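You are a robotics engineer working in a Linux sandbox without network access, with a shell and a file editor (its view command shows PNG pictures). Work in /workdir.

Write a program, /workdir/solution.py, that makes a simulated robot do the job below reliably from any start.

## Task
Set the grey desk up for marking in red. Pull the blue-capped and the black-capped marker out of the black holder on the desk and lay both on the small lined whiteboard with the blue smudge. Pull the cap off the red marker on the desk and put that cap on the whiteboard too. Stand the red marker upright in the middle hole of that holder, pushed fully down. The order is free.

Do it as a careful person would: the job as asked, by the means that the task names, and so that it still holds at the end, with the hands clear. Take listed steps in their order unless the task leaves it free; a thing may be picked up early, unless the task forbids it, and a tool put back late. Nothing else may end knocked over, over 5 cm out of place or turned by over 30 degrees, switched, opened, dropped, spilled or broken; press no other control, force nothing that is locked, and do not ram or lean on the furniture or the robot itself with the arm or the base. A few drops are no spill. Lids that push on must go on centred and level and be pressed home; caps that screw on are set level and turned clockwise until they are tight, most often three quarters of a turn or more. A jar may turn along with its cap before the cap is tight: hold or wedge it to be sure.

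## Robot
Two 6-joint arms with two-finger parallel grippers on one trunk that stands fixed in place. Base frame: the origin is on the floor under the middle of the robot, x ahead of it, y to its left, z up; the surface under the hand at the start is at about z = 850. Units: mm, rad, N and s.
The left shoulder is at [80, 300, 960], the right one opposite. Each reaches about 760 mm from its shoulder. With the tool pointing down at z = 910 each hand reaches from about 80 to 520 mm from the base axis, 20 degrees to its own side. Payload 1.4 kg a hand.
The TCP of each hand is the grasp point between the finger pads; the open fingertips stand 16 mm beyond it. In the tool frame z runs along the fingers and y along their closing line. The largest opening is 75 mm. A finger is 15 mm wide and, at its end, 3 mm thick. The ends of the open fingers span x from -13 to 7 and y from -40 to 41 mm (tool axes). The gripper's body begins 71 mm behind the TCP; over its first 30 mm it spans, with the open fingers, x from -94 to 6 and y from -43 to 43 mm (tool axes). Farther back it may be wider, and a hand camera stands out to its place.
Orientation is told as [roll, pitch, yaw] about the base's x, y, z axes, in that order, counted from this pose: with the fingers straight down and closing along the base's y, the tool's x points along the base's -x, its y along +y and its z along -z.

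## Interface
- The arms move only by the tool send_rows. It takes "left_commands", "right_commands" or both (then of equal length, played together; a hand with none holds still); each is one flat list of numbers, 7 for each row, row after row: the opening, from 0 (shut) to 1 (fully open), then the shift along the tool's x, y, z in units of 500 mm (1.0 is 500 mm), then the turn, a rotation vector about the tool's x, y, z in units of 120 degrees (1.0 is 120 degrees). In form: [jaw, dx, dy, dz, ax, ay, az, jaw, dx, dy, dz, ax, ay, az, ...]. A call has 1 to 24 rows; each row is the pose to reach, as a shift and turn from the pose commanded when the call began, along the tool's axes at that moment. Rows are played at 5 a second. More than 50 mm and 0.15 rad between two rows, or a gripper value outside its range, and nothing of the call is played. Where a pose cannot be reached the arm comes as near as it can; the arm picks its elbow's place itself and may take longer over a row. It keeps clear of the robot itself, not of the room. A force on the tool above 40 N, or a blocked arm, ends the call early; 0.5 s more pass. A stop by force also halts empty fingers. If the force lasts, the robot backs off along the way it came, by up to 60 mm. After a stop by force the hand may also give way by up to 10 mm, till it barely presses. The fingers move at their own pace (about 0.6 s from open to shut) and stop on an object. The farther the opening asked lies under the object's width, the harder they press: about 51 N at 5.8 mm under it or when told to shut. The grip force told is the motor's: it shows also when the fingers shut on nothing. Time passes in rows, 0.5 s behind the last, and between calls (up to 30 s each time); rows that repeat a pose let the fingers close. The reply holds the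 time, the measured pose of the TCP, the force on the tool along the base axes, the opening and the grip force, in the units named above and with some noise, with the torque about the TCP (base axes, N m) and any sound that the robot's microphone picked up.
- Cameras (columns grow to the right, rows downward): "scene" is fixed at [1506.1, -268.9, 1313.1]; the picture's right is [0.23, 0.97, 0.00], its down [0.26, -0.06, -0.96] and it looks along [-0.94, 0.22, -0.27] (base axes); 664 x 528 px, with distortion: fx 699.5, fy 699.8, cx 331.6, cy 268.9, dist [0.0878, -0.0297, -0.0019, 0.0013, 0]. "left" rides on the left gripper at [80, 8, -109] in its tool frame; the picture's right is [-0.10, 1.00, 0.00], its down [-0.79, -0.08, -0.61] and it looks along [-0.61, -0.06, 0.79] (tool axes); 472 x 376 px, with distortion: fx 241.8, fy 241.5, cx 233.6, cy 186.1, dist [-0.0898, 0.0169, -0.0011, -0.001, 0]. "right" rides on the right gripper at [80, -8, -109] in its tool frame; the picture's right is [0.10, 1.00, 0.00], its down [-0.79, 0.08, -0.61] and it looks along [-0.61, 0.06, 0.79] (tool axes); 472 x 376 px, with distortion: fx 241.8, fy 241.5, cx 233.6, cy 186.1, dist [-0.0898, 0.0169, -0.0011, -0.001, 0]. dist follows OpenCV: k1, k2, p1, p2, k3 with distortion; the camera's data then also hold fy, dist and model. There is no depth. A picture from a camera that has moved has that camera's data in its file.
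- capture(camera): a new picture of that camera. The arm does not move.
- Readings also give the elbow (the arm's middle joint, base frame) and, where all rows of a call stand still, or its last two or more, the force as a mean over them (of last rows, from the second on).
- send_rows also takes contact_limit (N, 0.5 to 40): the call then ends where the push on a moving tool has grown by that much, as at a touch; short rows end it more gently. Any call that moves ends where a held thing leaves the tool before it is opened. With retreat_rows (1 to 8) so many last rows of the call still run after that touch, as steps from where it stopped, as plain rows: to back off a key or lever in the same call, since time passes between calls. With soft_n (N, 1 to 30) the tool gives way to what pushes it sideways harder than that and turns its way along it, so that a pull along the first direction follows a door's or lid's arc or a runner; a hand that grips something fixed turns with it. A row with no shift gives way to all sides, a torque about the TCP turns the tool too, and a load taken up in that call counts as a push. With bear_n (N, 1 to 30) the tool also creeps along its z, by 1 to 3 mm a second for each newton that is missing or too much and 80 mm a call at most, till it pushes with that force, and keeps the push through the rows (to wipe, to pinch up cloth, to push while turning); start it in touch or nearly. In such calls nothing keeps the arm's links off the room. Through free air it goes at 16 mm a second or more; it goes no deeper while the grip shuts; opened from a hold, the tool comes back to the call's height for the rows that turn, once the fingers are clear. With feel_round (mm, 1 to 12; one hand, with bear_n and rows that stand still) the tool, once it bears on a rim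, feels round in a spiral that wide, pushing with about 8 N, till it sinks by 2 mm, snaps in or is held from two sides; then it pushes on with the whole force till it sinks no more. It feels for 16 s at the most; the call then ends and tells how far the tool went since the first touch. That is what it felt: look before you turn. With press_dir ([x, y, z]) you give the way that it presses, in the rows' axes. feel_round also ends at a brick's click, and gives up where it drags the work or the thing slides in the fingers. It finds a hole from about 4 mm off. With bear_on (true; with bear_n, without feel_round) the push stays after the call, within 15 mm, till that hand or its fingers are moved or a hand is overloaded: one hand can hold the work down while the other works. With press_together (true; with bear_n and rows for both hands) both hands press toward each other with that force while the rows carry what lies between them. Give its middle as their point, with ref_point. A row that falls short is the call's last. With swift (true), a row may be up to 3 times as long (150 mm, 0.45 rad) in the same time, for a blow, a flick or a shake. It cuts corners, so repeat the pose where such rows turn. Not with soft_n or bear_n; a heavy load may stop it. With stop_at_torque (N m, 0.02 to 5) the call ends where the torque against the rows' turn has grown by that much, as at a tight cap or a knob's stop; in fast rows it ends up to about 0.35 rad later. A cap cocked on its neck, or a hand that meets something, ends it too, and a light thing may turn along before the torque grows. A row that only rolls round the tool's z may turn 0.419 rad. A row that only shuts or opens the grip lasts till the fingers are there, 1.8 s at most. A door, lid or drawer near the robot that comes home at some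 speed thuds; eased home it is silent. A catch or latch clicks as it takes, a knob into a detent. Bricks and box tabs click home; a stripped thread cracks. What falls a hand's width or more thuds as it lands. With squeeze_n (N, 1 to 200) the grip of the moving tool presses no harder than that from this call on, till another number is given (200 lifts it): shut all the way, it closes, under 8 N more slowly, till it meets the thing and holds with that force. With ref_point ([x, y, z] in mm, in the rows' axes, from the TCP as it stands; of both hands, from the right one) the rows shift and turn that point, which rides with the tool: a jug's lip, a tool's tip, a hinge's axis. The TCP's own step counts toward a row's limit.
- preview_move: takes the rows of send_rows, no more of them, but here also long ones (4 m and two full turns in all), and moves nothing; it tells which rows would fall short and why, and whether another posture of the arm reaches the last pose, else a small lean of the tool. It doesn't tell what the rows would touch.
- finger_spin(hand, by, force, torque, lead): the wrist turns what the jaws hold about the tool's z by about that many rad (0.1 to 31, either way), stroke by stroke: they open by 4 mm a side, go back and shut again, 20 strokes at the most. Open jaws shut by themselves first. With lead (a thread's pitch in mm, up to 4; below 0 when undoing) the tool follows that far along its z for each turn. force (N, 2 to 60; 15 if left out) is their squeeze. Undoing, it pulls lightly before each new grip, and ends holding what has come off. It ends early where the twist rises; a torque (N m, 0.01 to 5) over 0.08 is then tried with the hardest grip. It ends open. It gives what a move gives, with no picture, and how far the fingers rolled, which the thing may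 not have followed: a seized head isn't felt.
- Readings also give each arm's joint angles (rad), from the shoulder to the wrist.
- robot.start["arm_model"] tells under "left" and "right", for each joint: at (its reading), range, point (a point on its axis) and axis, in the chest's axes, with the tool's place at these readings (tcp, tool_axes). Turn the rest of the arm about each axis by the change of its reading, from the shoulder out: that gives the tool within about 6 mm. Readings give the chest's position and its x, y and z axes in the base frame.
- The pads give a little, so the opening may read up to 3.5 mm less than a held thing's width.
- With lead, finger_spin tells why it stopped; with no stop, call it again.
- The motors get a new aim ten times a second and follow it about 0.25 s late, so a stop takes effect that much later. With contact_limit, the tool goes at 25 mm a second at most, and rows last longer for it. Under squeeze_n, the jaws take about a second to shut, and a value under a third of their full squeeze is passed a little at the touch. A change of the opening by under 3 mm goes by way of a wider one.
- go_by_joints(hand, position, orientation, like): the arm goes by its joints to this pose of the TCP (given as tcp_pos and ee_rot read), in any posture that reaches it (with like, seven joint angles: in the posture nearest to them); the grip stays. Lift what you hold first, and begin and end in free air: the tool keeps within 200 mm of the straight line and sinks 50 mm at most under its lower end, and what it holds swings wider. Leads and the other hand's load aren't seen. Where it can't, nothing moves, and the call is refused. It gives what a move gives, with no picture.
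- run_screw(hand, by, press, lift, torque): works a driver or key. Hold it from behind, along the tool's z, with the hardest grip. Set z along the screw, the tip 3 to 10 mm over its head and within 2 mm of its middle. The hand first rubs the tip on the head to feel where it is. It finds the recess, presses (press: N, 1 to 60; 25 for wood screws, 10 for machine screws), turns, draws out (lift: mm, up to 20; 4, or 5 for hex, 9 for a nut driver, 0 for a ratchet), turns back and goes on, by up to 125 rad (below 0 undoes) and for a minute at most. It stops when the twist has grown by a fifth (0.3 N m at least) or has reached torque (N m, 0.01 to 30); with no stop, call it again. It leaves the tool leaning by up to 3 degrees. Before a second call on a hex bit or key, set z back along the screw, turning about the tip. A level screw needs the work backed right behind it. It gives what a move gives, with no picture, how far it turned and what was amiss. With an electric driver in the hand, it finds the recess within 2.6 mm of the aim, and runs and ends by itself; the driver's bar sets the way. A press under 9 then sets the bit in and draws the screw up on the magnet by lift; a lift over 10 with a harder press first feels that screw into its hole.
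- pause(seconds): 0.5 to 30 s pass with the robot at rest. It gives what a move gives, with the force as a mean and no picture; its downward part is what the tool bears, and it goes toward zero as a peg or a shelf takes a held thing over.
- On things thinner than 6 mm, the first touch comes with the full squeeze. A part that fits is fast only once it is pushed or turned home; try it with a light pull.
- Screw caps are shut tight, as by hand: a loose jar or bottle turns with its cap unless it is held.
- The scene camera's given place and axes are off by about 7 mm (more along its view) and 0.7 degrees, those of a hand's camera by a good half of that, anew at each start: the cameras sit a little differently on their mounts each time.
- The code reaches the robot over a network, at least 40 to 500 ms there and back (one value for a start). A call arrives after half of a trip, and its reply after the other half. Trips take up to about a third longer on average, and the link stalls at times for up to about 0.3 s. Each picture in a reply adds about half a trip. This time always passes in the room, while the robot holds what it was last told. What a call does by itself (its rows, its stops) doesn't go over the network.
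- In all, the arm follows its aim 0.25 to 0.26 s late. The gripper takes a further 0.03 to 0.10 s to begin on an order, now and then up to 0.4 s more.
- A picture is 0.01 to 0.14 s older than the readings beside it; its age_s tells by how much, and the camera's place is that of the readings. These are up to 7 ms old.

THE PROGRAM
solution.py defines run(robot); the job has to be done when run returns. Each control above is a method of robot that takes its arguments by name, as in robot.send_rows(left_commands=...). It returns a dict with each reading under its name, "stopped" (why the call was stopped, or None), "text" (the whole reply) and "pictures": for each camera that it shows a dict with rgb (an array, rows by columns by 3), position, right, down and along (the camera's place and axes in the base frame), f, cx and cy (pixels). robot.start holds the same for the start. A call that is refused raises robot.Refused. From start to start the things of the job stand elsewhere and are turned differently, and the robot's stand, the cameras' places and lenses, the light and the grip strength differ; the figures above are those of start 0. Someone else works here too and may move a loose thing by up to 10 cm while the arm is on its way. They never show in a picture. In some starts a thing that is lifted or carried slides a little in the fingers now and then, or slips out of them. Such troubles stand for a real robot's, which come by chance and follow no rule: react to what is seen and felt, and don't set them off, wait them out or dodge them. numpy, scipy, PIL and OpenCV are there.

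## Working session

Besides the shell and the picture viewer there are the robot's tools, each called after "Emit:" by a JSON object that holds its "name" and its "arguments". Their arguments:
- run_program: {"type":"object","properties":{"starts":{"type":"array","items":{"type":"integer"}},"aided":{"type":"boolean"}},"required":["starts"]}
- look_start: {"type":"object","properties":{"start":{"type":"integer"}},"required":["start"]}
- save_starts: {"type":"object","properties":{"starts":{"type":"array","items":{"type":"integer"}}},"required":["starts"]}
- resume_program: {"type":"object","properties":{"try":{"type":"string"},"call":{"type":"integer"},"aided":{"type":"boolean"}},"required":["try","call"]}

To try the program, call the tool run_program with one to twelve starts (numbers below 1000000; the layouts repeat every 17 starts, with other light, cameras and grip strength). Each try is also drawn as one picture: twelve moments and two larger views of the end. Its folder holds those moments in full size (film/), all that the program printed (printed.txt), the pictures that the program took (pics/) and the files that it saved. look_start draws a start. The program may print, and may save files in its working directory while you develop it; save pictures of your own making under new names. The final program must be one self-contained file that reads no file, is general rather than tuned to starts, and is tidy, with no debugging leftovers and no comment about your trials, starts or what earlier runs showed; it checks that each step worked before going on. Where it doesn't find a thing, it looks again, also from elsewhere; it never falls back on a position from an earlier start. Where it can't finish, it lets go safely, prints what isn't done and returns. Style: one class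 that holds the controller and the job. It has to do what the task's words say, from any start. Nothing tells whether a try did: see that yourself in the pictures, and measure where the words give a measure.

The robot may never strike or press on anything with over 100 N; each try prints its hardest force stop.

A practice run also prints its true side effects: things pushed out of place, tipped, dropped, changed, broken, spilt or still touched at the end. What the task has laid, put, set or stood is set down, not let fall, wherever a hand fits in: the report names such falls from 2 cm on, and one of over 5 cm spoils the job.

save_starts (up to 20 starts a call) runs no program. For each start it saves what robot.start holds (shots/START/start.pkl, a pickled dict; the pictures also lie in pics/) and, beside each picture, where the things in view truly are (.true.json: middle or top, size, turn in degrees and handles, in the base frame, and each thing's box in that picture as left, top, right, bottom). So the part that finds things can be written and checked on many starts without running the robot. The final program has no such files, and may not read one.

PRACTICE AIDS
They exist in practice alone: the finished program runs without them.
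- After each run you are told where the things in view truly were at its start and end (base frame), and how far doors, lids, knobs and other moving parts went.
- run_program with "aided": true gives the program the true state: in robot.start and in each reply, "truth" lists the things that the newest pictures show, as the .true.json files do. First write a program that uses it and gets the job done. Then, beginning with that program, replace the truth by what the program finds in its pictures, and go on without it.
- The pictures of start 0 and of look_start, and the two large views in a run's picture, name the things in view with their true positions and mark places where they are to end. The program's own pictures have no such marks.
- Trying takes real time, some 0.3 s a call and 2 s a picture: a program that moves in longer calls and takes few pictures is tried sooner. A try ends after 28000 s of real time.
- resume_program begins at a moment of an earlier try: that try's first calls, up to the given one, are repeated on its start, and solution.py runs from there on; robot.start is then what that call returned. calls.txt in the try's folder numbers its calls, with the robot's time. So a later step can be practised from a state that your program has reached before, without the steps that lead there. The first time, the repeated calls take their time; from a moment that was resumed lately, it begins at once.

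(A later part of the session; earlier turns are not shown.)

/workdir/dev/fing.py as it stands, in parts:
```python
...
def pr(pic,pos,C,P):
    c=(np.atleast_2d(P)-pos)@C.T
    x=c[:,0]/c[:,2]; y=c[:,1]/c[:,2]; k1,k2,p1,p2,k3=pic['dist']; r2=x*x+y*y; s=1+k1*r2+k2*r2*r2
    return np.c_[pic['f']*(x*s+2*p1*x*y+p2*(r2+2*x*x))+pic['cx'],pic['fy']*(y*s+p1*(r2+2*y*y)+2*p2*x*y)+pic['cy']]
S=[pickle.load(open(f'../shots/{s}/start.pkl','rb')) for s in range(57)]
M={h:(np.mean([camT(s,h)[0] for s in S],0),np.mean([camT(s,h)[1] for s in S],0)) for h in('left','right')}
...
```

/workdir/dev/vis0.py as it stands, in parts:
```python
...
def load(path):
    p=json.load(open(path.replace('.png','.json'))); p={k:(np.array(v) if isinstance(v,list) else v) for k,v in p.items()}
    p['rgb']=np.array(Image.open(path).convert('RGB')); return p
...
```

```bash
cd /workdir/dev; cat > logs.py <<'E'
import pickle, numpy as np
def pics(run):
    L=pickle.load(open(f'/workdir/runs/{run}/log.pkl','rb')); last=L[0][2]; out={}
    for i,(n,k,o) in enumerate(L):
        if 'left_tcp_pos' in o: last=o
        for c,p in (o.get('pictures') or {}).items():
            out[(i,c)]=dict(pic=p,reading=last,truth=o.get('truth'),cam=c)
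    return out
def shot(s):
    import json
    st=pickle.load(open(f'/workdir/shots/{s}/start.pkl','rb'))
    tr=[]
    for c in ('scene','left','right'):
        tr+=json.load(open(f'/workdir/shots/{s}/pics/000_{c}.true.json'))['things']
    return st,tr
def thing(tr,n,key='centre'):
    return [t for t in tr if t['name']==n and key in t]
E
cat > t3.py <<'E'
from logs import *
import cv2
P=pics('005_start4'); Q=pics('007_start4')
print(list(P)); print(list(Q))
def crop(p,x0,x1,y0,y1,s): return cv2.resize(p['pic']['rgb'][y0:y1,x0:x1],None,fx=s,fy=s,interpolation=cv2.INTER_CUBIC)
a=[crop(P[42,'right'],190,250,5,265,4),crop(P[13,'left'],195,255,5,265,4),crop(P[83,'left'],260,320,0,260,4),crop(P[83,'left'],150,270,0,260,4),crop(P[92,'left'],170,260,20,280,4),crop(P[21,'left'],195,255,0,260,4)]
cv2.imwrite('/tmp/a.png',np.hstack(a)[...,::-1])
E
python3 t3.py
```

```text
[(0, 'scene'), (0, 'right'), (0, 'left'), (3, 'left'), (5, 'left'), (13, 'left'), (14, 'scene'), (19, 'left'), (21, 'left'), (29, 'left'), (30, 'scene'), (36, 'right'), (42, 'right'), (44, 'right'), (46, 'right'), (50, 'right'), (51, 'scene'), (53, 'left'), (55, 'left'), (59, 'left'), (60, 'right'), (61, 'scene'), (63, 'left'), (64, 'right'), (73, 'left'), (74, 'right'), (75, 'scene'), (78, 'left'), (79, 'scene'), (83, 'left'), (85, 'right'), (87, 'right'), (88, 'scene'), (90, 'left'), (92, 'left'), (93, 'scene')]
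[(6, 'scene'), (7, 'right'), (8, 'left'), (17, 'left'), (18, 'scene'), (24, 'left'), (25, 'scene'), (28, 'scene'), (34, 'left'), (35, 'scene'), (38, 'scene'), (42, 'left'), (43, 'scene'), (46, 'scene'), (53, 'left'), (54, 'scene'), (59, 'scene'), (66, 'left'), (67, 'scene'), (70, 'scene'), (75, 'scene'), (76, 'right'), (77, 'left')]
```

View /tmp/a.png

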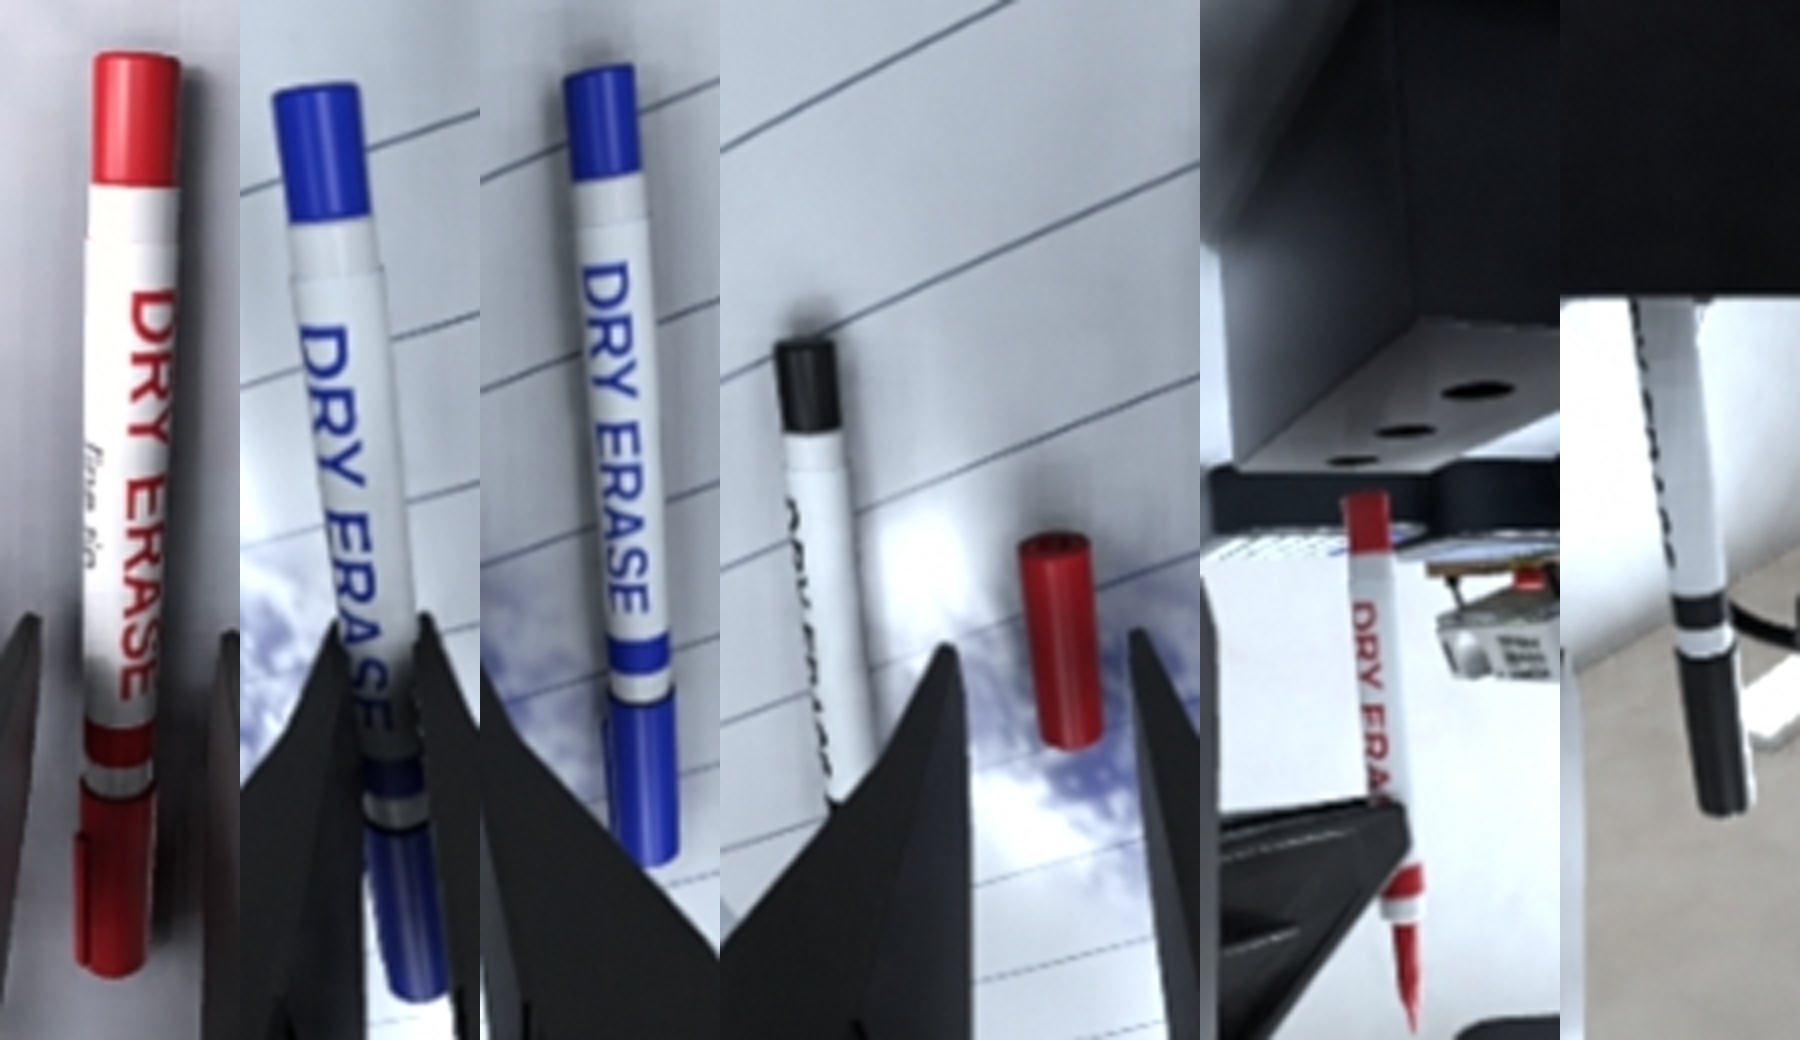

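```bash
cd /workdir/dev; cat > t4.py <<'E'
from fing import *
pic=S[4]['pictures']['left']
def px(X,Y,ox=0,oy=0): return np.array([(X-ox+.5)/2.5-.5+50,(Y-oy+.5)/2.5-.5+140])
V={'tip':((294,61),(612,35),(1340,643),(1461,633)),
 'in1':((309,95),(604,72),(1354,680),(1457,670)),
 'out1':((243,128),(668,99),(1300,710),(1497,697)),
 'out2':((70,298),(836,249),(1157,886),(1632,850)),
 'out3':((48,338),(880,308),(1142,925),(1660,912)),
 'nb':((190,293),(718,262),(1285,878),(1508,867))}
names=list(V)
def f(x):
    off=x[:3]; r=[]
    for i,n in enumerate(names):
        v=x[3+3*i:6+3*i]
        for (X,Y),sg,g,o in zip(V[n],(-1,1,-1,1),(75,75,26,26),((0,0),(0,0),(950,590),(950,590))):
            r+=list(pr(pic,M['left'][0]+off,M['left'][1],[v[0],sg*(v[1]+g/2),v[2]])[0]-px(X,Y,*o))
    return np.r_[r,off/30,(x[3:6]-[3,1.5,16])*1]
r=least_squares(f,np.r_[0,0,0,np.zeros(18)]); print(r.x.reshape(-1,3)); print(r.fun[:48].reshape(-1,8))
E
python3 t4.py
```

```text
[[ -0.16   2.18  -1.41]
 [  3.     1.94  16.  ]
 [ -7.51   0.39  15.41]
 [  2.43   8.18  -9.85]
 [  5.85  22.93 -55.37]
 [  2.57  25.51 -62.36]
 [  2.1    4.84 -52.92]]
[[-0.2   0.18 -0.43 -0.08 -0.14  0.02 -0.19 -0.04]
 [ 0.13  0.44 -0.35  0.19 -0.7  -0.59 -0.18  0.05]
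 [-0.73  0.75 -1.29 -0.8   0.16  0.57  0.58 -0.38]
 [ 0.67 -0.57  3.01  0.3   2.43 -1.75  0.07  1.45]
 [-0.49  3.22 -1.52 -3.16 -0.44  3.29  0.04 -2.74]
 [-0.4   0.6  -1.07  0.38 -0.53  0.06  0.15 -0.87]]
```

```bash
cd /workdir/dev; cat > v1.py <<'E'
from types import SimpleNamespace

import cv2
import numpy as np
from scipy.spatial.transform import Rotation

UP = np.array([0.0, 0.0, 1.0])
TOOL_DOWN = np.diag([-1.0, 1.0, -1.0])
DESK = 850.0

# A finger's outline as its camera sees it (tool frame, y from the inner face).
FINGER = np.array([[5.9, 22.9, -55.4], [2.4, 8.2, -9.9], [3.0, 3.2, 16.0], [3.0, 0.5, 16.0],
                   [-7.5, 0.4, 15.4], [-45.0, 0.4, -25.0]])


def unit(v):
    v = np.asarray(v, float)
    return v / np.maximum(np.linalg.norm(v, axis=-1, keepdims=True), 1e-9)


def turn(rotvec):
    return Rotation.from_rotvec(rotvec).as_matrix()


def rotvec_of(matrix):
    return Rotation.from_matrix(matrix).as_rotvec()


def pixels(view, points):
    """Where points (..., 3) show in a view."""
    c = (points - view.eye.astype(points.dtype)) @ view.axes.T.astype(points.dtype)
    depth = np.maximum(c[..., 2], 1.0)
    x, y = np.clip(c[..., 0] / depth, -1.6, 1.6), np.clip(c[..., 1] / depth, -1.6, 1.6)
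    k1, k2, p1, p2, k3 = view.dist
    r2 = x * x + y * y
    gain = 1 + r2 * (k1 + r2 * (k2 + r2 * k3)) + 2 * (p1 * y + p2 * x)
    return np.stack([view.fx * (x * gain + p2 * r2) + view.cx,
                     view.fy * (y * gain + p1 * r2) + view.cy], -1)


def sample(image, uv):
    """Bilinear samples of an image at pixels (n, m, 2)."""
    return cv2.remap(image, uv.astype(np.float32), None, cv2.INTER_LINEAR, borderMode=cv2.BORDER_REPLICATE)


def make_view(picture):
    rgb = picture['rgb'].astype(np.float32)
    grey = rgb.mean(2)
    plain = (grey > 70) & (rgb.max(2) < 250) & (np.ptp(rgb, axis=2) < 0.3 * grey)
    if plain.sum() > 500:
        cast = np.median(rgb[plain] / grey[plain][:, None], 0)
        rgb /= cast
    r, g, b = cv2.split(cv2.GaussianBlur(rgb, (0, 0), 0.6))
    grey = (r + g + b) / 3
    left, _, right = np.linalg.svd([picture['right'], picture['down'], picture['along']])
    return SimpleNamespace(
        eye=np.array(picture['position'], float), axes=left @ right, fx=float(picture['f']),
        fy=float(picture['fy']), cx=float(picture['cx']), cy=float(picture['cy']),
        dist=[float(k) for k in picture['dist']], free=np.ones(grey.shape, np.uint8), rgb=picture['rgb'],
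        edge={'red': r - (g + b) / 2, 'blue': b - (r + g) / 2, 'black': -grey, 'white': grey}, grey=grey)


def in_frame(view, origin, axes):
    """The same view, told in the frame with this origin and these axes."""
    return SimpleNamespace(**{**vars(view), 'eye': (view.eye - origin) @ axes, 'axes': view.axes @ axes})


def stroke(corners, channel, count, sign=1):
    """Edge samples (point, tangent, channel, sign) along a polyline with `channel` high on its left."""
    corners = np.asarray(corners, float)
    return [(a + (b - a) * (i + 0.5) / count, unit(b - a), channel, sign)
            for a, b in zip(corners, corners[1:]) for i in range(count)]


def find_edges(view, edges, origin, axes, reach):
    """Looks across each predicted edge sample for the step in the picture."""
    points = np.array([e[0] for e in edges])
    uv = pixels(view, origin + points @ axes.T)
    along = unit(pixels(view, origin + (points + [e[1] for e in edges]) @ axes.T) - uv)
    out = along[:, ::-1] * [-1, 1]
    steps = np.arange(-reach - 1.5, reach + 1.51, 0.5)
    line = uv[:, None] + out[:, None] * steps[:, None]
    profile = np.zeros(line.shape[:2])
    channels = np.array([e[2] for e in edges])
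    for name in set(channels):
        mine = channels == name
        profile[mine] = sum(sample(view.edge[name], line[mine] + k * along[mine, None]) for k in (-1, 0, 1)) / 3
    drop = profile[:, :-4] - profile[:, 4:]
    sign = np.array([e[3] for e in edges])[:, None]
    drop = np.where(sign == 0, np.abs(drop), drop)
    steps = steps[2:-2]
    peak = (drop[:, 1:-1] >= drop[:, :-2]) & (drop[:, 1:-1] >= drop[:, 2:])
    merit = peak * np.sqrt(np.maximum(drop[:, 1:-1], 0)) * np.exp(-0.7 * (steps[1:-1] / reach) ** 2)
    k, n = merit.argmax(1) + 1, np.arange(len(edges))
    before, top, after = drop[n, k - 1], drop[n, k], drop[n, k + 1]
    shift = steps[k] + np.clip(0.25 * (after - before) / np.maximum(2 * top - before - after, 1e-3), -0.25, 0.25)
    found = uv + out * shift[:, None]
    height, width = view.free.shape
    clear = np.ones(len(edges), bool)
    for spot in (uv - 2 * out, uv + 2 * out, found):
        u, v = np.round(spot).astype(int).T
        clear &= (u > 1) & (u < width - 2) & (v > 1) & (v < height - 2)
        clear &= view.free[np.clip(v, 0, height - 1), np.clip(u, 0, width - 1)] > 0
    strength = np.clip((top - 3) / 25, 0, 1) * (merit.max(1) > 0) * clear
    return points, found, out, strength, clear, sign[:, 0]


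def fit_edges(views, outline, start, prior, sigma, reaches=(4, 3, 2.5, 2, 1.5, 1.5)):
    """Refines a pose so that the model's outline lies on the pictures' edges.

    `prior` and `sigma` (mm, degrees) hold the pose where the pictures tell little. Also fitted,
    for each view, is how far blur swells the thing. Returns the pose, and the share of the
    outline that was found.
    """
    origin, axes = start
    sigma = np.r_[sigma[:3], np.radians(sigma[3:]), [0.3] * len(views)]
    swell = np.zeros(len(views))
    for reach in reaches:
        seen = [find_edges(v, outline((v.eye - origin) @ axes), origin, axes, reach) for v in views]
        for _ in range(3):
            rows, misses, weights = [], [], []
            for i, (view, (points, found, out, strength, _, sign)) in enumerate(zip(views, seen)):
                arms = points @ axes.T
                uv = pixels(view, origin + arms)
                slope = np.stack([((pixels(view, origin + arms + d * 0.1) - uv) * out).sum(1) * 10
                                  for d in np.eye(3)], 1)
                miss = ((found - uv) * out).sum(1) - swell[i] * sign
                rows.append(np.c_[slope, np.cross(arms, slope), np.outer(sign, np.eye(len(views))[i])])
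                misses.append(miss)
                weights.append(strength / (1 + (miss / (0.35 * reach)) ** 2) ** 2)
            rows, misses, weights = np.vstack(rows), np.concatenate(misses), np.concatenate(weights)
            off = np.r_[prior[0] - origin, rotvec_of(prior[1] @ axes.T), -swell]
            info = rows.T @ (rows * weights[:, None]) / 0.6 ** 2 + np.diag(sigma ** -2.0)
            step = np.linalg.solve(info, rows.T @ (weights * misses) / 0.6 ** 2 + off / sigma ** 2)
            origin, axes, swell = origin + step[:3], turn(step[3:6]) @ axes, swell + step[6:]
    clear = np.concatenate([s[4] for s in seen])
    return SimpleNamespace(origin=origin, axes=axes, match=weights.sum() / max(clear.sum(), 10),
                           sigma=np.sqrt(np.diag(np.linalg.inv(info)))[:6], swell=swell, seen=seen,
                           rms=np.sqrt((weights * misses ** 2).sum() / max(weights.sum(), 1e-6)))


def finger_outline(gap, F=None):
    F = FINGER if F is None else F
    side = F + [0, gap / 2, 0]
    edges = []
    for corners in (side, (side * [1, -1, 1])[::-1]):
        for a, b in zip(corners, corners[1:]):
            edges += stroke([a, b], 'black', int(np.clip(np.linalg.norm(a - b) / 3, 3, 12)))
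    return edges
E
cat > draw.py <<'E'
from v1 import *
def overlay(view,edges,origin,axes,S=3,seen=None,box=None,gamma=0.7):
    im=(255*(view.rgb/255.)**gamma).astype(np.uint8)
    im=cv2.resize(im,None,fx=S,fy=S,interpolation=cv2.INTER_CUBIC)
    uv=pixels(view,origin+np.array([e[0] for e in edges])@axes.T)
    for u in uv: cv2.circle(im,tuple(np.int32(np.round((u+.5)*S-.5))),1,(0,255,0),-1)
    if seen is not None:
        for u,w in zip(seen[1],seen[3]):
            if w>.2: cv2.circle(im,tuple(np.int32(np.round((u+.5)*S-.5))),0,(255,255,0),-1)
    if box:
        c=(np.median(uv,0)*S).astype(int); c=np.clip(c,[box[0]//2,box[1]//2],[im.shape[1]-box[0]//2,im.shape[0]-box[1]//2])
        im=im[c[1]-box[1]//2:c[1]+box[1]//2,c[0]-box[0]//2:c[0]+box[0]//2]
    return np.ascontiguousarray(im)
def sheet(ims,cols,out='/tmp/a.png'):
    h=max(i.shape[0] for i in ims); w=max(i.shape[1] for i in ims)
    M=np.zeros(((len(ims)+cols-1)//cols*h,cols*w,3),np.uint8)
    for k,i in enumerate(ims): M[k//cols*h:k//cols*h+i.shape[0],k%cols*w:k%cols*w+i.shape[1]]=i
    cv2.imwrite(out,M[...,::-1])
def label(im,t): cv2.putText(im,t,(3,14),0,0.45,(255,0,255),1); return im
def rpy(r): return Rotation.from_euler('xyz',r).as_matrix()@TOOL_DOWN
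np.set_printoptions(precision=2,suppress=True,linewidth=170)
E
cat > t5.py <<'E'
from draw import *
from logs import *
ims=[]
for s in range(8):
    st,_=shot(s)
    for h in('left','right'):
        v=in_frame(make_view(st['pictures'][h]),np.array(st[h+'_tcp_pos']),rpy(st[h+'_ee_rot']))
        E=finger_outline(75); I=(np.zeros(3),np.eye(3))
        f=fit_edges([v],lambda e:E,I,I,[3,3,3,.4,.4,.4],(14,10,6,4,3,2,1.5))
        print(s,h,f.origin,np.degrees(rotvec_of(f.axes)),round(f.match,2),f.rms,f.swell)
        ims.append(overlay(v,E,f.origin,f.axes,2,f.seen[0],(660,300)))
sheet(ims[:12],3)
E
python3 t5.py
```

```text
0 left [-3.42 -0.15  1.93] [ 0.03 -0.27 -0.04] 0.74 0.14120965679504355 [0.04]
0 right [ 0.81 -3.37  0.25] [ 0.24 -0.13 -0.14] 0.75 0.13687492214595384 [-0.01]
1 left [ 4.65  2.81 -1.  ] [-0.06 -0.52  0.2 ] 0.75 0.13540689049869595 [0.06]
1 right [-2.38 -0.13  6.23] [-0.16 -0.55  0.02] 0.72 0.1562197684971679 [-0.09]
2 left [ 2.64 -3.57  3.33] [ 0.45  0.1  -0.05] 0.67 0.1836016050831376 [0.12]
2 right [-1.34 -2.13 10.46] [0.14 0.01 0.08] 0.73 0.14471634726561464 [0.12]
3 left [ 2.79 -3.39  2.18] [ 0.46 -0.1   0.08] 0.72 0.1542429928978567 [0.06]
3 right [ 0.37 -1.54  2.26] [ 0.08 -0.21 -0.15] 0.75 0.122974547965442 [0.05]
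4 left [ 1.05 -1.49  0.81] [-0.07 -0.29  0.12] 0.72 0.16192281865433014 [-0.06]
4 right [-1.1  -7.05  0.33] [ 0.19 -0.15  0.15] 0.74 0.14039918169627816 [0.11]
5 left [ 5.27  0.76 -3.59] [0.16 0.23 0.07] 0.73 0.14189006145386657 [-0.02]
5 right [5.1  4.36 1.28] [-0.06 -0.11  0.02] 0.66 0.1830106835103325 [0.1]
6 left [ 3.26 -0.55 -4.39] [ 0.24 -0.22  0.02] 0.72 0.15236181964178114 [0.06]
6 right [-3.73 -0.59 -0.58] [ 0.37 -0.46 -0.08] 0.68 0.17095629643299923 [-0.05]
7 left [ 5.44 -2.26 -3.01] [ 0.34 -0.15  0.1 ] 0.7 0.16822904786057113 [0.08]
7 right [ 4.02  1.07 -4.48] [-0.07 -0.06 -0.23] 0.7 0.16582546662263156 [0.06]
```

View /tmp/a.png

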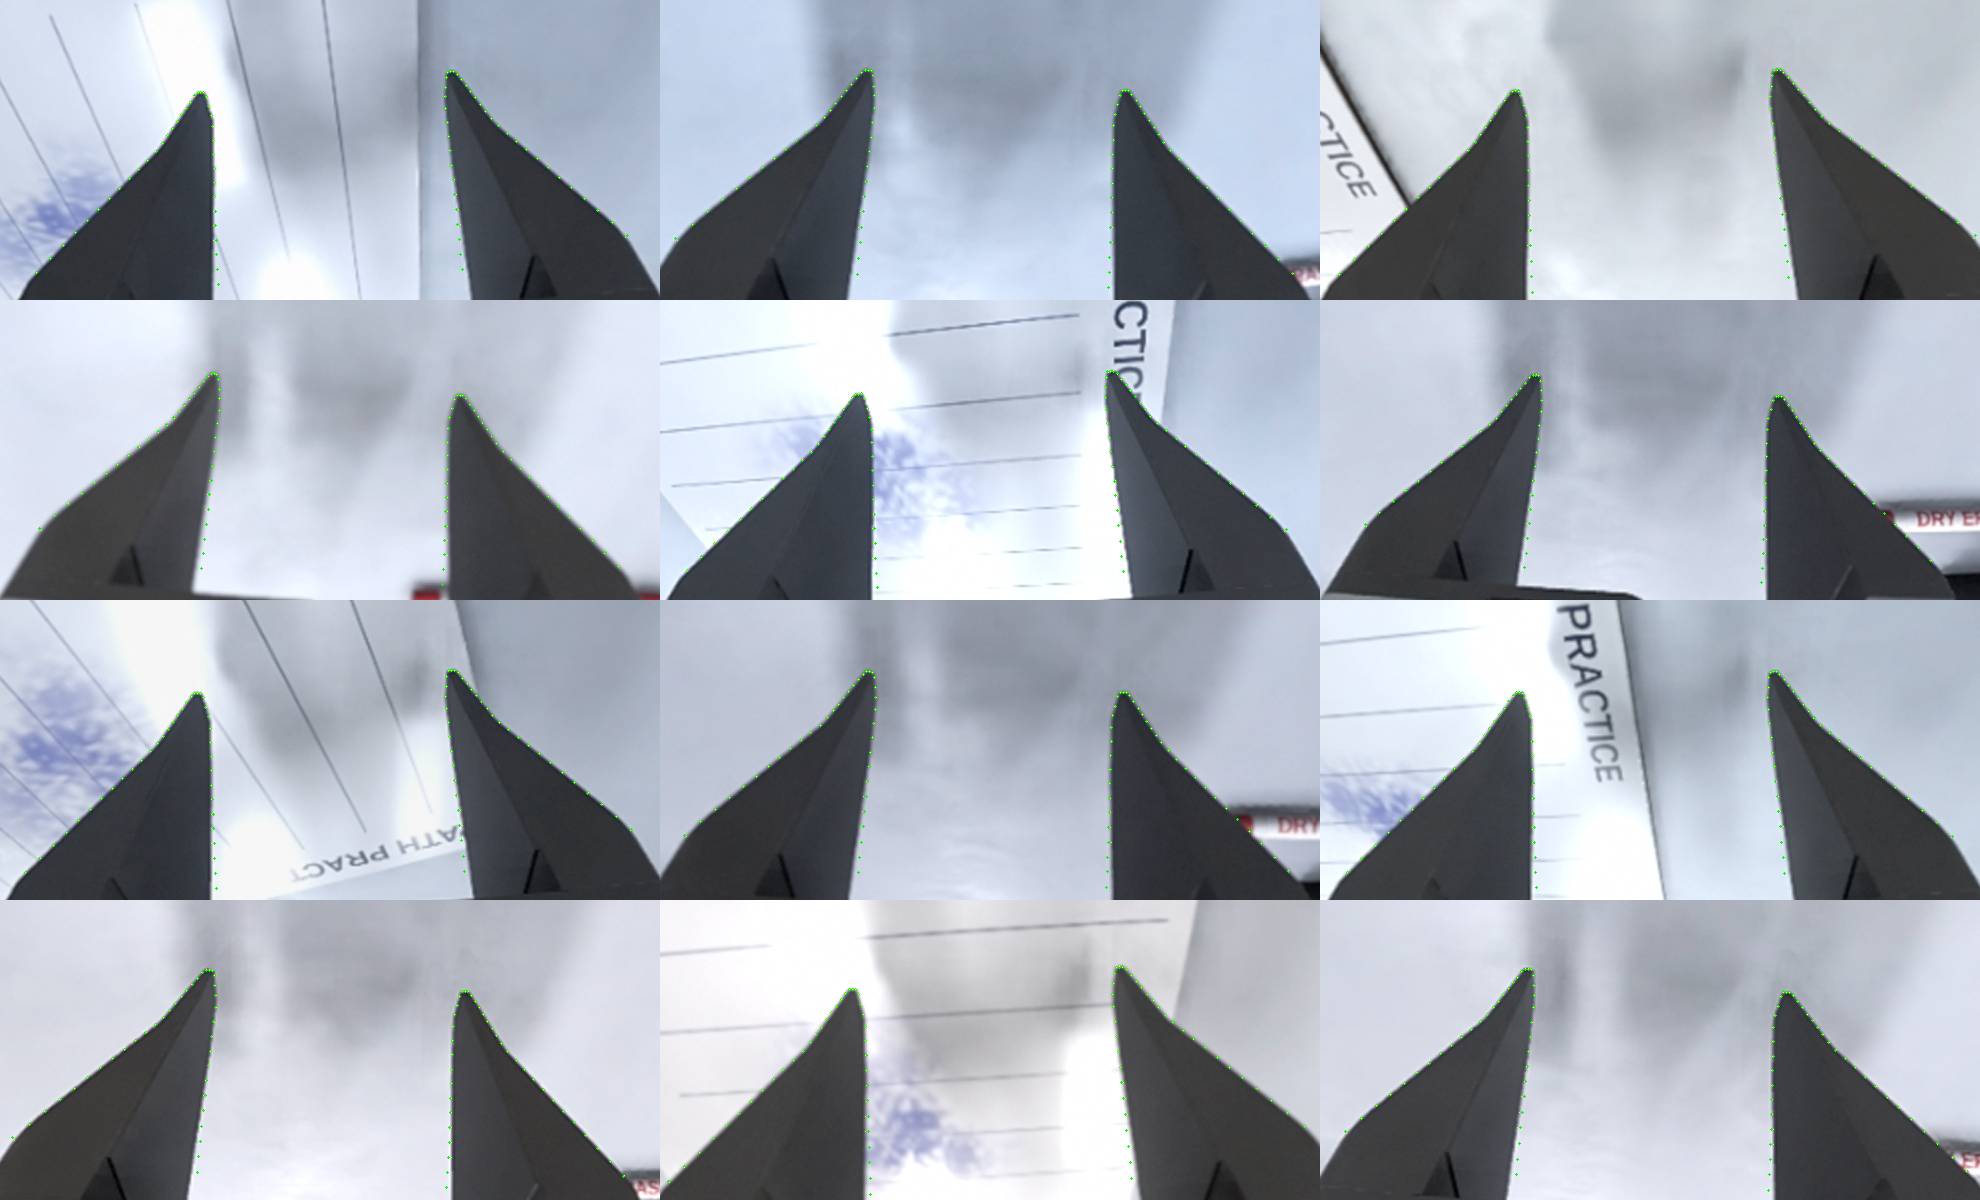

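```bash
cd /workdir/dev; cat > t6.py <<'E'
from draw import *
from logs import *
from scipy.optimize import least_squares
V=[]
for s in range(57):
    st,_=shot(s)
    for h in('left','right'):
        V.append((in_frame(make_view(st['pictures'][h]),np.array(st[h+'_tcp_pos']),rpy(st[h+'_ee_rot'])),st[h+'_finger_gap']))
F=FINGER.copy(); F[-1,1]=2
I=(np.zeros(3),np.eye(3))
def pts(F):
    side=F+[0,37.5,0]; out=[]; k=0
    for c,c0 in ((side,FINGER),((side*[1,-1,1])[::-1],FINGER[::-1])):
        for a,b,a0,b0 in zip(c,c[1:],c0,c0[1:]):
            out+=stroke([a,b],'black',int(np.clip(np.linalg.norm(a0-b0)/3,3,12)))
    return out
for it in range(3):
    E=pts(F)
    fits=[fit_edges([v],lambda e:E,I,I,[3,3,3,.3,.3,.3],(16,12,8,5,3,2,1.5)) for v,g in V]
    O=np.array([f.origin for f in fits]); W=np.degrees([rotvec_of(f.axes) for f in fits])
    print('mean',O.mean(0),O[::2].mean(0),O[1::2].mean(0),'sd',O.std(0),'max',np.abs(O).max(0),W.mean(0),W.std(0),'match',np.sort([f.match for f in fits])[[0,1,2,50]],np.mean([f.rms for f in fits]),fits[0].sigma)
    def res(x):
        P=np.array([e[0] for e in pts(F+x.reshape(-1,3))]); r=[]
        for (v,g),f in zip(V,fits):
            _,found,out,w,_,_=f.seen[0]
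            r.append(((found-pixels(v,f.origin+P@f.axes.T))*out).sum(1)*w)
        return np.r_[np.concatenate(r),x*1.0]
    F=F+least_squares(res,np.zeros(F.size),loss='cauchy',f_scale=.5).x.reshape(-1,3); print(F.round(2).tolist())
print(np.corrcoef(O[:,2],[g for v,g in V]), np.std([g for v,g in V]),np.mean([g for v,g in V]))
E
python3 t6.py
```

```text
mean [ 1.49 -0.57  0.72] [ 1.63 -0.43  0.08] [ 1.34 -0.7   1.36] sd [3.85 2.17 4.14] max [11.35  7.06 12.62] [ 0.03 -0.16  0.  ] [0.21 0.18 0.12] match [0.66 0.67 0.67 0.77] 0.17276053941797592 [0.14 0.12 0.45 0.   0.   0.  ]
[[5.04, 24.0, -55.26], [3.36, 7.85, -11.4], [3.06, 3.25, 16.2], [2.52, 0.73, 16.66], [-9.41, 0.4, 15.73], [-44.73, 1.9, -25.32]]
mean [ 1.5  -0.56  0.69] [ 1.64 -0.42  0.04] [ 1.36 -0.7   1.33] sd [3.84 2.16 4.15] max [11.33  7.05 12.6 ] [ 0.03 -0.14  0.01] [0.21 0.18 0.13] match [0.7  0.73 0.74 0.85] 0.13683992280209592 [0.14 0.12 0.42 0.   0.   0.  ]
[[4.84, 24.23, -55.17], [3.47, 7.8, -11.6], [3.1, 3.2, 16.19], [2.36, 0.71, 16.77], [-9.65, 0.36, 15.36], [-44.53, 1.85, -25.48]]
mean [ 1.52 -0.56  0.68] [ 1.66 -0.42  0.03] [ 1.38 -0.7   1.32] sd [3.84 2.16 4.15] max [11.33  7.05 12.61] [ 0.03 -0.11  0.01] [0.2  0.18 0.13] match [0.7  0.73 0.75 0.85] 0.13389742864400217 [0.14 0.12 0.42 0.   0.   0.  ]
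[[4.73, 24.36, -55.11], [3.51, 7.78, -11.66], [3.15, 3.14, 16.13], [2.29, 0.69, 16.78], [-9.71, 0.31, 15.02], [-44.43, 1.82, -25.56]]
[[ 1.   -0.11]
 [-0.11  1.  ]] 0.13234862605292727 75.00526315789475
```

```bash
cd /workdir/dev; python3 - <<'E'
import re
s=open('v1.py').read()
s=s.replace('''FINGER = np.array([[5.9, 22.9, -55.4], [2.4, 8.2, -9.9], [3.0, 3.2, 16.0], [3.0, 0.5, 16.0],
                   [-7.5, 0.4, 15.4], [-45.0, 0.4, -25.0]])''','''FINGER = np.array([[5.7, 24.4, -55.1], [4.5, 7.8, -11.7], [4.1, 3.1, 16.1], [3.3, 0.7, 16.8],
                   [-8.7, 0.3, 15.0], [-43.4, 1.8, -25.6]])
# The rest of what the gripper hides from its camera.
FINGER_ROOT = np.array([[6, 27, -68], [-90, 27, -68], [-90, 2, -68]])
PALM = np.array([[x, y, z] for x in (4, -90) for y in (-44, 44) for z in (-62, -100)])

# Markers, along their axis from the tail.
PLUG, BAND, CAP, TIP = (0.0, 14.0), (89.0, 96.0), (102.0, 142.0), 132.0
BARREL_R, CAP_R, NECK_R = 5.5, 6.5, 3.0
MIDDLE = 71.0

# The holder, about the mouth of its middle hole.
HOLDER_BOX = np.array([[-30.0, -54.5, -62.0], [30.0, 77.5, 0.0]])
HOLE_PITCH, HOLE_R, HOLE_DEPTH = 38.5, 7.0, 30.0
''')
s=s.replace('''    left, _, right = np.linalg.svd''','''    red = (r - np.maximum(g, b) - np.abs(g - b)) / (r + 15)
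    blue = (b - np.maximum(r, g) - np.abs(r - g)) / (b + 15)
    tint = {'red': np.clip((red - 0.1) / 0.2, 0, 1), 'blue': np.clip((blue - 0.2) / 0.2, 0, 1)}
    dark = np.clip((0.5 - grey / float(np.percentile(grey, 85))) / 0.2, 0, 1)
    tint['black'] = dark * (1 - np.maximum(tint['red'], tint['blue']))
    tint['dark'] = dark
    left, _, right = np.linalg.svd''')
s=s.replace("'white': grey}, grey=grey)","'white': grey}, grey=grey, tint=tint)")
s+='''

def hide_gripper(view, gap):
    """Marks the pixels that the gripper covers in a view told in the tool frame."""
    finger = np.vstack([FINGER, FINGER_ROOT]) + [0, gap / 2, 0]
    for part in (finger[1:], finger[[0, 1, 5, 6, 7, 8]]):
        for side in (1, -1):
            pass
    for side in (1, -1):
        for part in (finger[1:6], finger[[0, 1, 5, 6, 7, 8]]):
            cv2.fillConvexPoly(view.free, cv2.convexHull(np.int32(np.round(pixels(view, part * [1, side, 1])))), 0)
    cv2.fillConvexPoly(view.free, cv2.convexHull(np.int32(pixels(view, PALM.astype(float)))), 0)
    view.free[:] = cv2.erode(view.free, np.ones((3, 3), np.uint8))


def facing(axis, towards):
    """Frames whose z is `axis` and whose x points as well as it can along `towards`."""
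    y = unit(np.cross(axis, towards))
    return np.stack([np.cross(y, axis), y, np.broadcast_to(axis, y.shape)], -1)


def marker_outline(colour, kind):
    """The outline of a marker (kind: capped, standing, bare) or of a cap alone, as a function of the eye."""
    middle = sum(CAP) / 2 if kind == 'cap' else MIDDLE

    def outline(eye):
        level = eye[2] + middle

        def sides(low, high, radius, count, channel=colour, sign=1):
            return (stroke([[0, radius, low], [0, radius, high]], channel, count, sign) +
                    stroke([[0, -radius, high], [0, -radius, low]], channel, count, sign))

        def rim(at, radius, coloured_above, end=False):
            far = end and (level < at) == coloured_above
            angles = np.linspace(-0.7, 0.7, 6) * (1 if coloured_above else -1)
            return stroke([[radius * np.cos(a) * (-1 if far else 1), radius * np.sin(a), at] for a in angles],
                          colour, 1)

        edges = []
        if kind in ('capped', 'bare'):
            edges += sides(PLUG[0] + 2, PLUG[1] - 2, BARREL_R - 0.2, 7)
            edges += rim(PLUG[0], BARREL_R, True, end=True) + rim(PLUG[1], BARREL_R, False)
        if kind != 'cap':
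            edges += sides(BAND[0] + 1.5, BAND[1] - 1.5, BARREL_R, 4)
            edges += rim(BAND[0], BARREL_R, True) + rim(BAND[1], BARREL_R, False)
        if kind == 'standing':
            edges += sides(45, BAND[0] - 3, BARREL_R, 8, 'white', 0)
        if kind == 'bare':
            edges += sides(CAP[0] + 5, CAP[0] + 16, NECK_R, 4)
        else:
            edges += sides(CAP[0] + 3, CAP[1] - 3, CAP_R, 8) + rim(CAP[1], CAP_R - 0.5, False, end=True)
            edges += rim(CAP[0], BARREL_R if level < CAP[0] and kind != 'cap' else CAP_R, True, end=kind == 'cap')
        spin = facing(UP, eye)
        return [(spin @ (p - middle * UP), spin @ t, *rest) for p, t, *rest in edges]
    return outline


def marker_score(view, colour, kind):
    """How much each of many poses looks like that marker or cap: 1 at best."""
    def grid(lengths, across=(0,), depth=4.5):
        return [[depth, y, s] for s in lengths for y in across]

    groups = []
    if kind in ('capped', 'bare'):
        groups += [(grid((3, 7, 11), (-2, 2)), True, 1.5), (grid((4, 10), (-10, 10), 0) + grid([-8], depth=0), False, 1),
                   (grid((18, 22)), False, 1)]
    if kind != 'cap':
        groups += [(grid((45, 58, 71, 84), (-2.5, 2.5)), False, 1.5), (grid([92.5], (-2, 2)), True, 1),
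                   (grid([99], (-2, 2)), False, 0.7)]
    if kind == 'bare':
        groups += [(grid((110, 116, 122), depth=2), True, 1), (grid((112, 120), (-6, 6), 0) + grid([138], (-2, 2)), False, 1)]
    else:
        groups += [(grid((106, 116, 127, 138), (-3.5, 3.5)), True, 2), (grid((110, 134), (-11.5, 11.5), 0), False, 1),
                   (grid([151], depth=0), False, 0.5)]
    if kind == 'cap':
        groups += [(grid((93, 88), depth=0), False, 0.5)]
    points = np.float32([p for group in groups for p in group[0]])
    points[:, 2] -= sum(CAP) / 2 if kind == 'cap' else MIDDLE
    image = np.where(view.free > 0, view.tint[colour], np.float32(np.nan))
    image[[0, -1]] = image[:, [0, -1]] = np.nan

    def score(origins, frames):
        frames = facing(frames[:, :, 2], view.eye - origins).astype(np.float32)
        values = sample(image, pixels(view, origins[:, None].astype(np.float32) + points @ frames.transpose(0, 2, 1)))
        total, first = 0, 0
        for group, coloured, weight in groups:
            part = values[:, first:first + len(group)]
            first += len(group)
            part = np.nan_to_num(part if coloured else 1 - part, nan=0.35 if coloured else 0.8)
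            total = total + weight * np.log(0.05 + 0.95 * part.mean(1))
        return np.exp(total / sum(group[2] for group in groups))
    return score


def search(score, prior, spread, count=20000):
    """The best-scoring pose within `spread` (mm, degrees) of the prior: many tries, the best kept and varied."""
    random = np.random.default_rng(0)
    spread = np.asarray(spread, float)
    tries = random.uniform(-1, 1, (count, 6)) * spread
    jitter = np.minimum(spread / 3, [8, 8, 8, 5, 5, 8])
    for shrink in (1, 0.7, 0.5, 0.35, 0.2, 0.1):
        frames = Rotation.from_euler('zyx', tries[:, :2:-1], degrees=True).as_matrix() @ prior[1]
        origins = prior[0] + tries[:, :3]
        marks = np.concatenate([score(origins[i:i + 20000], frames[i:i + 20000]) for i in range(0, len(tries), 20000)])
        order = np.argsort(-marks * (1 - 0.02 * ((tries / np.maximum(spread, 1e-6)) ** 2).sum(1)))
        kept = tries[order[:int(150 * shrink)]]
        varied = np.repeat(kept, 30, 0) + random.normal(size=(30 * len(kept), 6)) * jitter * shrink
        tries = np.vstack([kept, np.clip(varied, -spread, spread)])
    return (origins[order[0]], frames[order[0]]), float(marks[order[0]])
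'''
s=s.replace('''    for part in (finger[1:], finger[[0, 1, 5, 6, 7, 8]]):
        for side in (1, -1):
            pass
''','')
open('v1.py','w').write(s)
E
cat >> draw.py <<'E'
def calibrate(st,h):
    v=in_frame(make_view(st['pictures'][h]),np.array(st[h+'_tcp_pos']),rpy(st[h+'_ee_rot']))
    E=finger_outline(75); I=(np.zeros(3),np.eye(3))
    f=fit_edges([v],lambda e:E,I,I,[4,3,4,.3,.3,.3],(16,12,8,5,3,2,1.5))
    w=in_frame(v,f.origin,f.axes); return w.eye,w.axes
def handview(p,mount,tool=False):
    h=p['cam']; r=p['reading']; v=make_view(p['pic']); v.eye,v.axes=mount
    hide_gripper(v,r[h+'_finger_gap'])
    if tool: return v
    R=rpy(r[h+'_ee_rot']); return in_frame(v,-np.array(r[h+'_tcp_pos'])@R,R.T)
E
cat > t7.py <<'E'
from draw import *
from logs import *
import time
P=pics('005_start4'); st=P[0,'left']['reading']; M={h:calibrate(st,h) for h in('left','right')}
ims=[]
def T(k,n): return np.array(thing(P[k]['truth'],n)[0]['centre'])
X=np.eye(3)
cases=[((3,'left'),'blue','standing',UP),((5,'left'),'blue','standing',UP),((19,'left'),'black','standing',UP),((21,'left'),'black','standing',UP),
 ((36,'right'),'red','capped',[0,1,0]),((42,'right'),'red','capped',[0,1,0]),((44,'right'),'red','capped',[0,1,0]),((50,'right'),'red','capped',UP),
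 ((55,'left'),'red','capped',UP),((59,'left'),'red','capped',UP),((83,'left'),'blue','capped',[1,-.2,0]),((83,'left'),'black','capped',[1,-.4,0]),((83,'left'),'red','cap',[1,-.3,0]),((90,'left'),'red','bare',UP),((92,'left'),'red','bare',UP),((87,'right'),'red','bare',UP)]
for k,c,kind,ax in cases:
    v=handview(P[k],M[k[1]]); ax=unit(ax)
    if kind=='cap': t=np.array(min(thing(P[k]['truth'],'marker cap'),key=lambda t:abs(t['centre'][1]-185))['centre'])
    else: t=T(k,c+' marker')+5*ax
    pr=(t,facing(ax,[.3,.2,1] if ax[2]==0 else [1,0,0])); t0=time.time()
    lying=ax[2]==0
    pose,sc=search(marker_score(v,c,kind),pr,[35,35,15,7,7,25 if lying else 0],30000); t1=time.time()
    o=marker_outline(c,kind)
    f=fit_edges([v],o,pose,pr,[30,30,10,5,5,20])
    print(k,c,kind,'score %.2f match %.2f rms %.2f'%(sc,f.match,f.rms),'coarse',pose[0]-t,'fine',f.origin-t,'axis',f.axes[:,2],'sig',f.sigma[:3],'sw',f.swell,'%.2f %.2f'%(t1-t0,time.time()-t1))
    im=overlay(v,o((v.eye-f.origin)@f.axes),f.origin,f.axes,3,f.seen[0],(240,760)); ims.append(im)
sheet(ims,8)
v=handview(P[59,'left'],M['left']); w=handview(P[0,'right'],M['right'])
cv2.imwrite('/tmp/b.png',np.hstack([x.rgb[...,::-1]//2+(1-x.free[...,None])*np.uint8([0,100,0]) for x in (v,w)]))
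E
python3 t7.py
```

```text
(3, 'left') blue standing score 1.00 match 0.67 rms 0.19 coarse [-1.16  2.33  2.89] fine [-1.    1.31  4.7 ] axis [0.01 0.   1.  ] sig [5.43 3.9  1.98] sw [-0.01] 0.11 0.01
(5, 'left') blue standing score 1.00 match 0.58 rms 0.20 coarse [ 0.35 -0.03  2.48] fine [-8.38  5.43 -0.29] axis [ 0.05 -0.02  1.  ] sig [2.92 2.23 1.56] sw [-0.14] 0.11 0.01
(19, 'left') black standing score 1.00 match 0.59 rms 0.20 coarse [-0.82  1.54  3.97] fine [-2.87  2.82  5.03] axis [ 0.03 -0.02  1.  ] sig [6.81 5.74 2.72] sw [-0.01] 0.10 0.01
(21, 'left') black standing score 1.00 match 0.61 rms 0.21 coarse [-2.88  2.41  2.24] fine [-1.39  0.7   4.5 ] axis [0.02 0.01 1.  ] sig [4.53 3.98 2.62] sw [-0.02] 0.10 0.01
(36, 'right') red capped score 0.99 match 0.67 rms 0.20 coarse [ 5.65 -4.48 -2.61] fine [ 3.11 -5.89 -0.45] axis [-0.05  1.   -0.02] sig [0.2  0.12 0.58] sw [-0.34] 0.13 0.01
(42, 'right') red capped score 0.99 match 0.45 rms 0.23 coarse [ 7.18 -1.93 -0.4 ] fine [ 5.35 -3.22 -0.59] axis [-0.05  1.   -0.02] sig [0.13 0.09 0.36] sw [-0.03] 0.13 0.01
(44, 'right') red capped score 0.98 match 0.56 rms 0.21 coarse [ 7.19 -0.93 -2.75] fine [ 5.34 -2.87  0.98] axis [ 0.    1.   -0.02] sig [0.3  0.08 0.41] sw [-0.43] 0.13 0.01
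(50, 'right') red capped score 0.98 match 0.64 rms 0.14 coarse [12.47  8.18 -6.5 ] fine [10.68  2.14 -9.23] axis [0.03 0.03 1.  ] sig [0.38 0.56 0.08] sw [-0.21] 0.12 0.01
(55, 'left') red capped score 0.83 match 0.74 rms 0.18 coarse [2.86 2.26 1.03] fine [2.63 2.58 2.17] axis [ 0.04 -0.03  1.  ] sig [2.92 6.99 1.58] sw [-0.] 0.13 0.01
(59, 'left') red capped score 0.83 match 0.54 rms 0.24 coarse [1.19 2.29 1.29] fine [-1.27  8.51  0.38] axis [ 0.06 -0.09  0.99] sig [1.87 5.15 1.56] sw [-0.14] 0.12 0.01
(83, 'left') blue capped score 0.99 match 0.62 rms 0.21 coarse [ 3.39 -0.09 -0.83] fine [ 1.59 -0.09  1.78] axis [ 0.98 -0.22  0.04] sig [0.17 0.11 0.58] sw [-0.16] 0.13 0.01
(83, 'left') black capped score 0.74 match 0.51 rms 0.15 coarse [-3.89 -1.28  0.61] fine [-1.85 -2.17 -6.64] axis [ 0.91 -0.41  0.03] sig [0.6  2.15 6.8 ] sw [-0.13] 0.13 0.01
(83, 'left') red cap score 1.00 match 0.80 rms 0.13 coarse [-2.08 -0.61  0.6 ] fine [ 2.34 -0.48 -2.14] axis [ 0.95 -0.31  0.02] sig [1.46 0.65 3.24] sw [-0.17] 0.09 0.01
(90, 'left') red bare score 0.98 match 0.63 rms 0.21 coarse [  9.12 -11.11   1.78] fine [ 4.65 -3.73  2.04] axis [-0.01  0.03  1.  ] sig [1.39 2.54 0.23] sw [-0.1] 0.13 0.01
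(92, 'left') red bare score 0.97 match 0.67 rms 0.17 coarse [ 5.39 -2.46  0.1 ] fine [ 4.61 -4.34  2.2 ] axis [ 0.01 -0.01  1.  ] sig [0.34 0.73 0.17] sw [0.01] 0.13 0.01
(87, 'right') red bare score 0.97 match 0.55 rms 0.18 coarse [15.75  2.83 -9.04] fine [ 10.77   0.97 -10.76] axis [0.03 0.01 1.  ] sig [0.64 0.29 0.09] sw [0.05] 0.13 0.01
```

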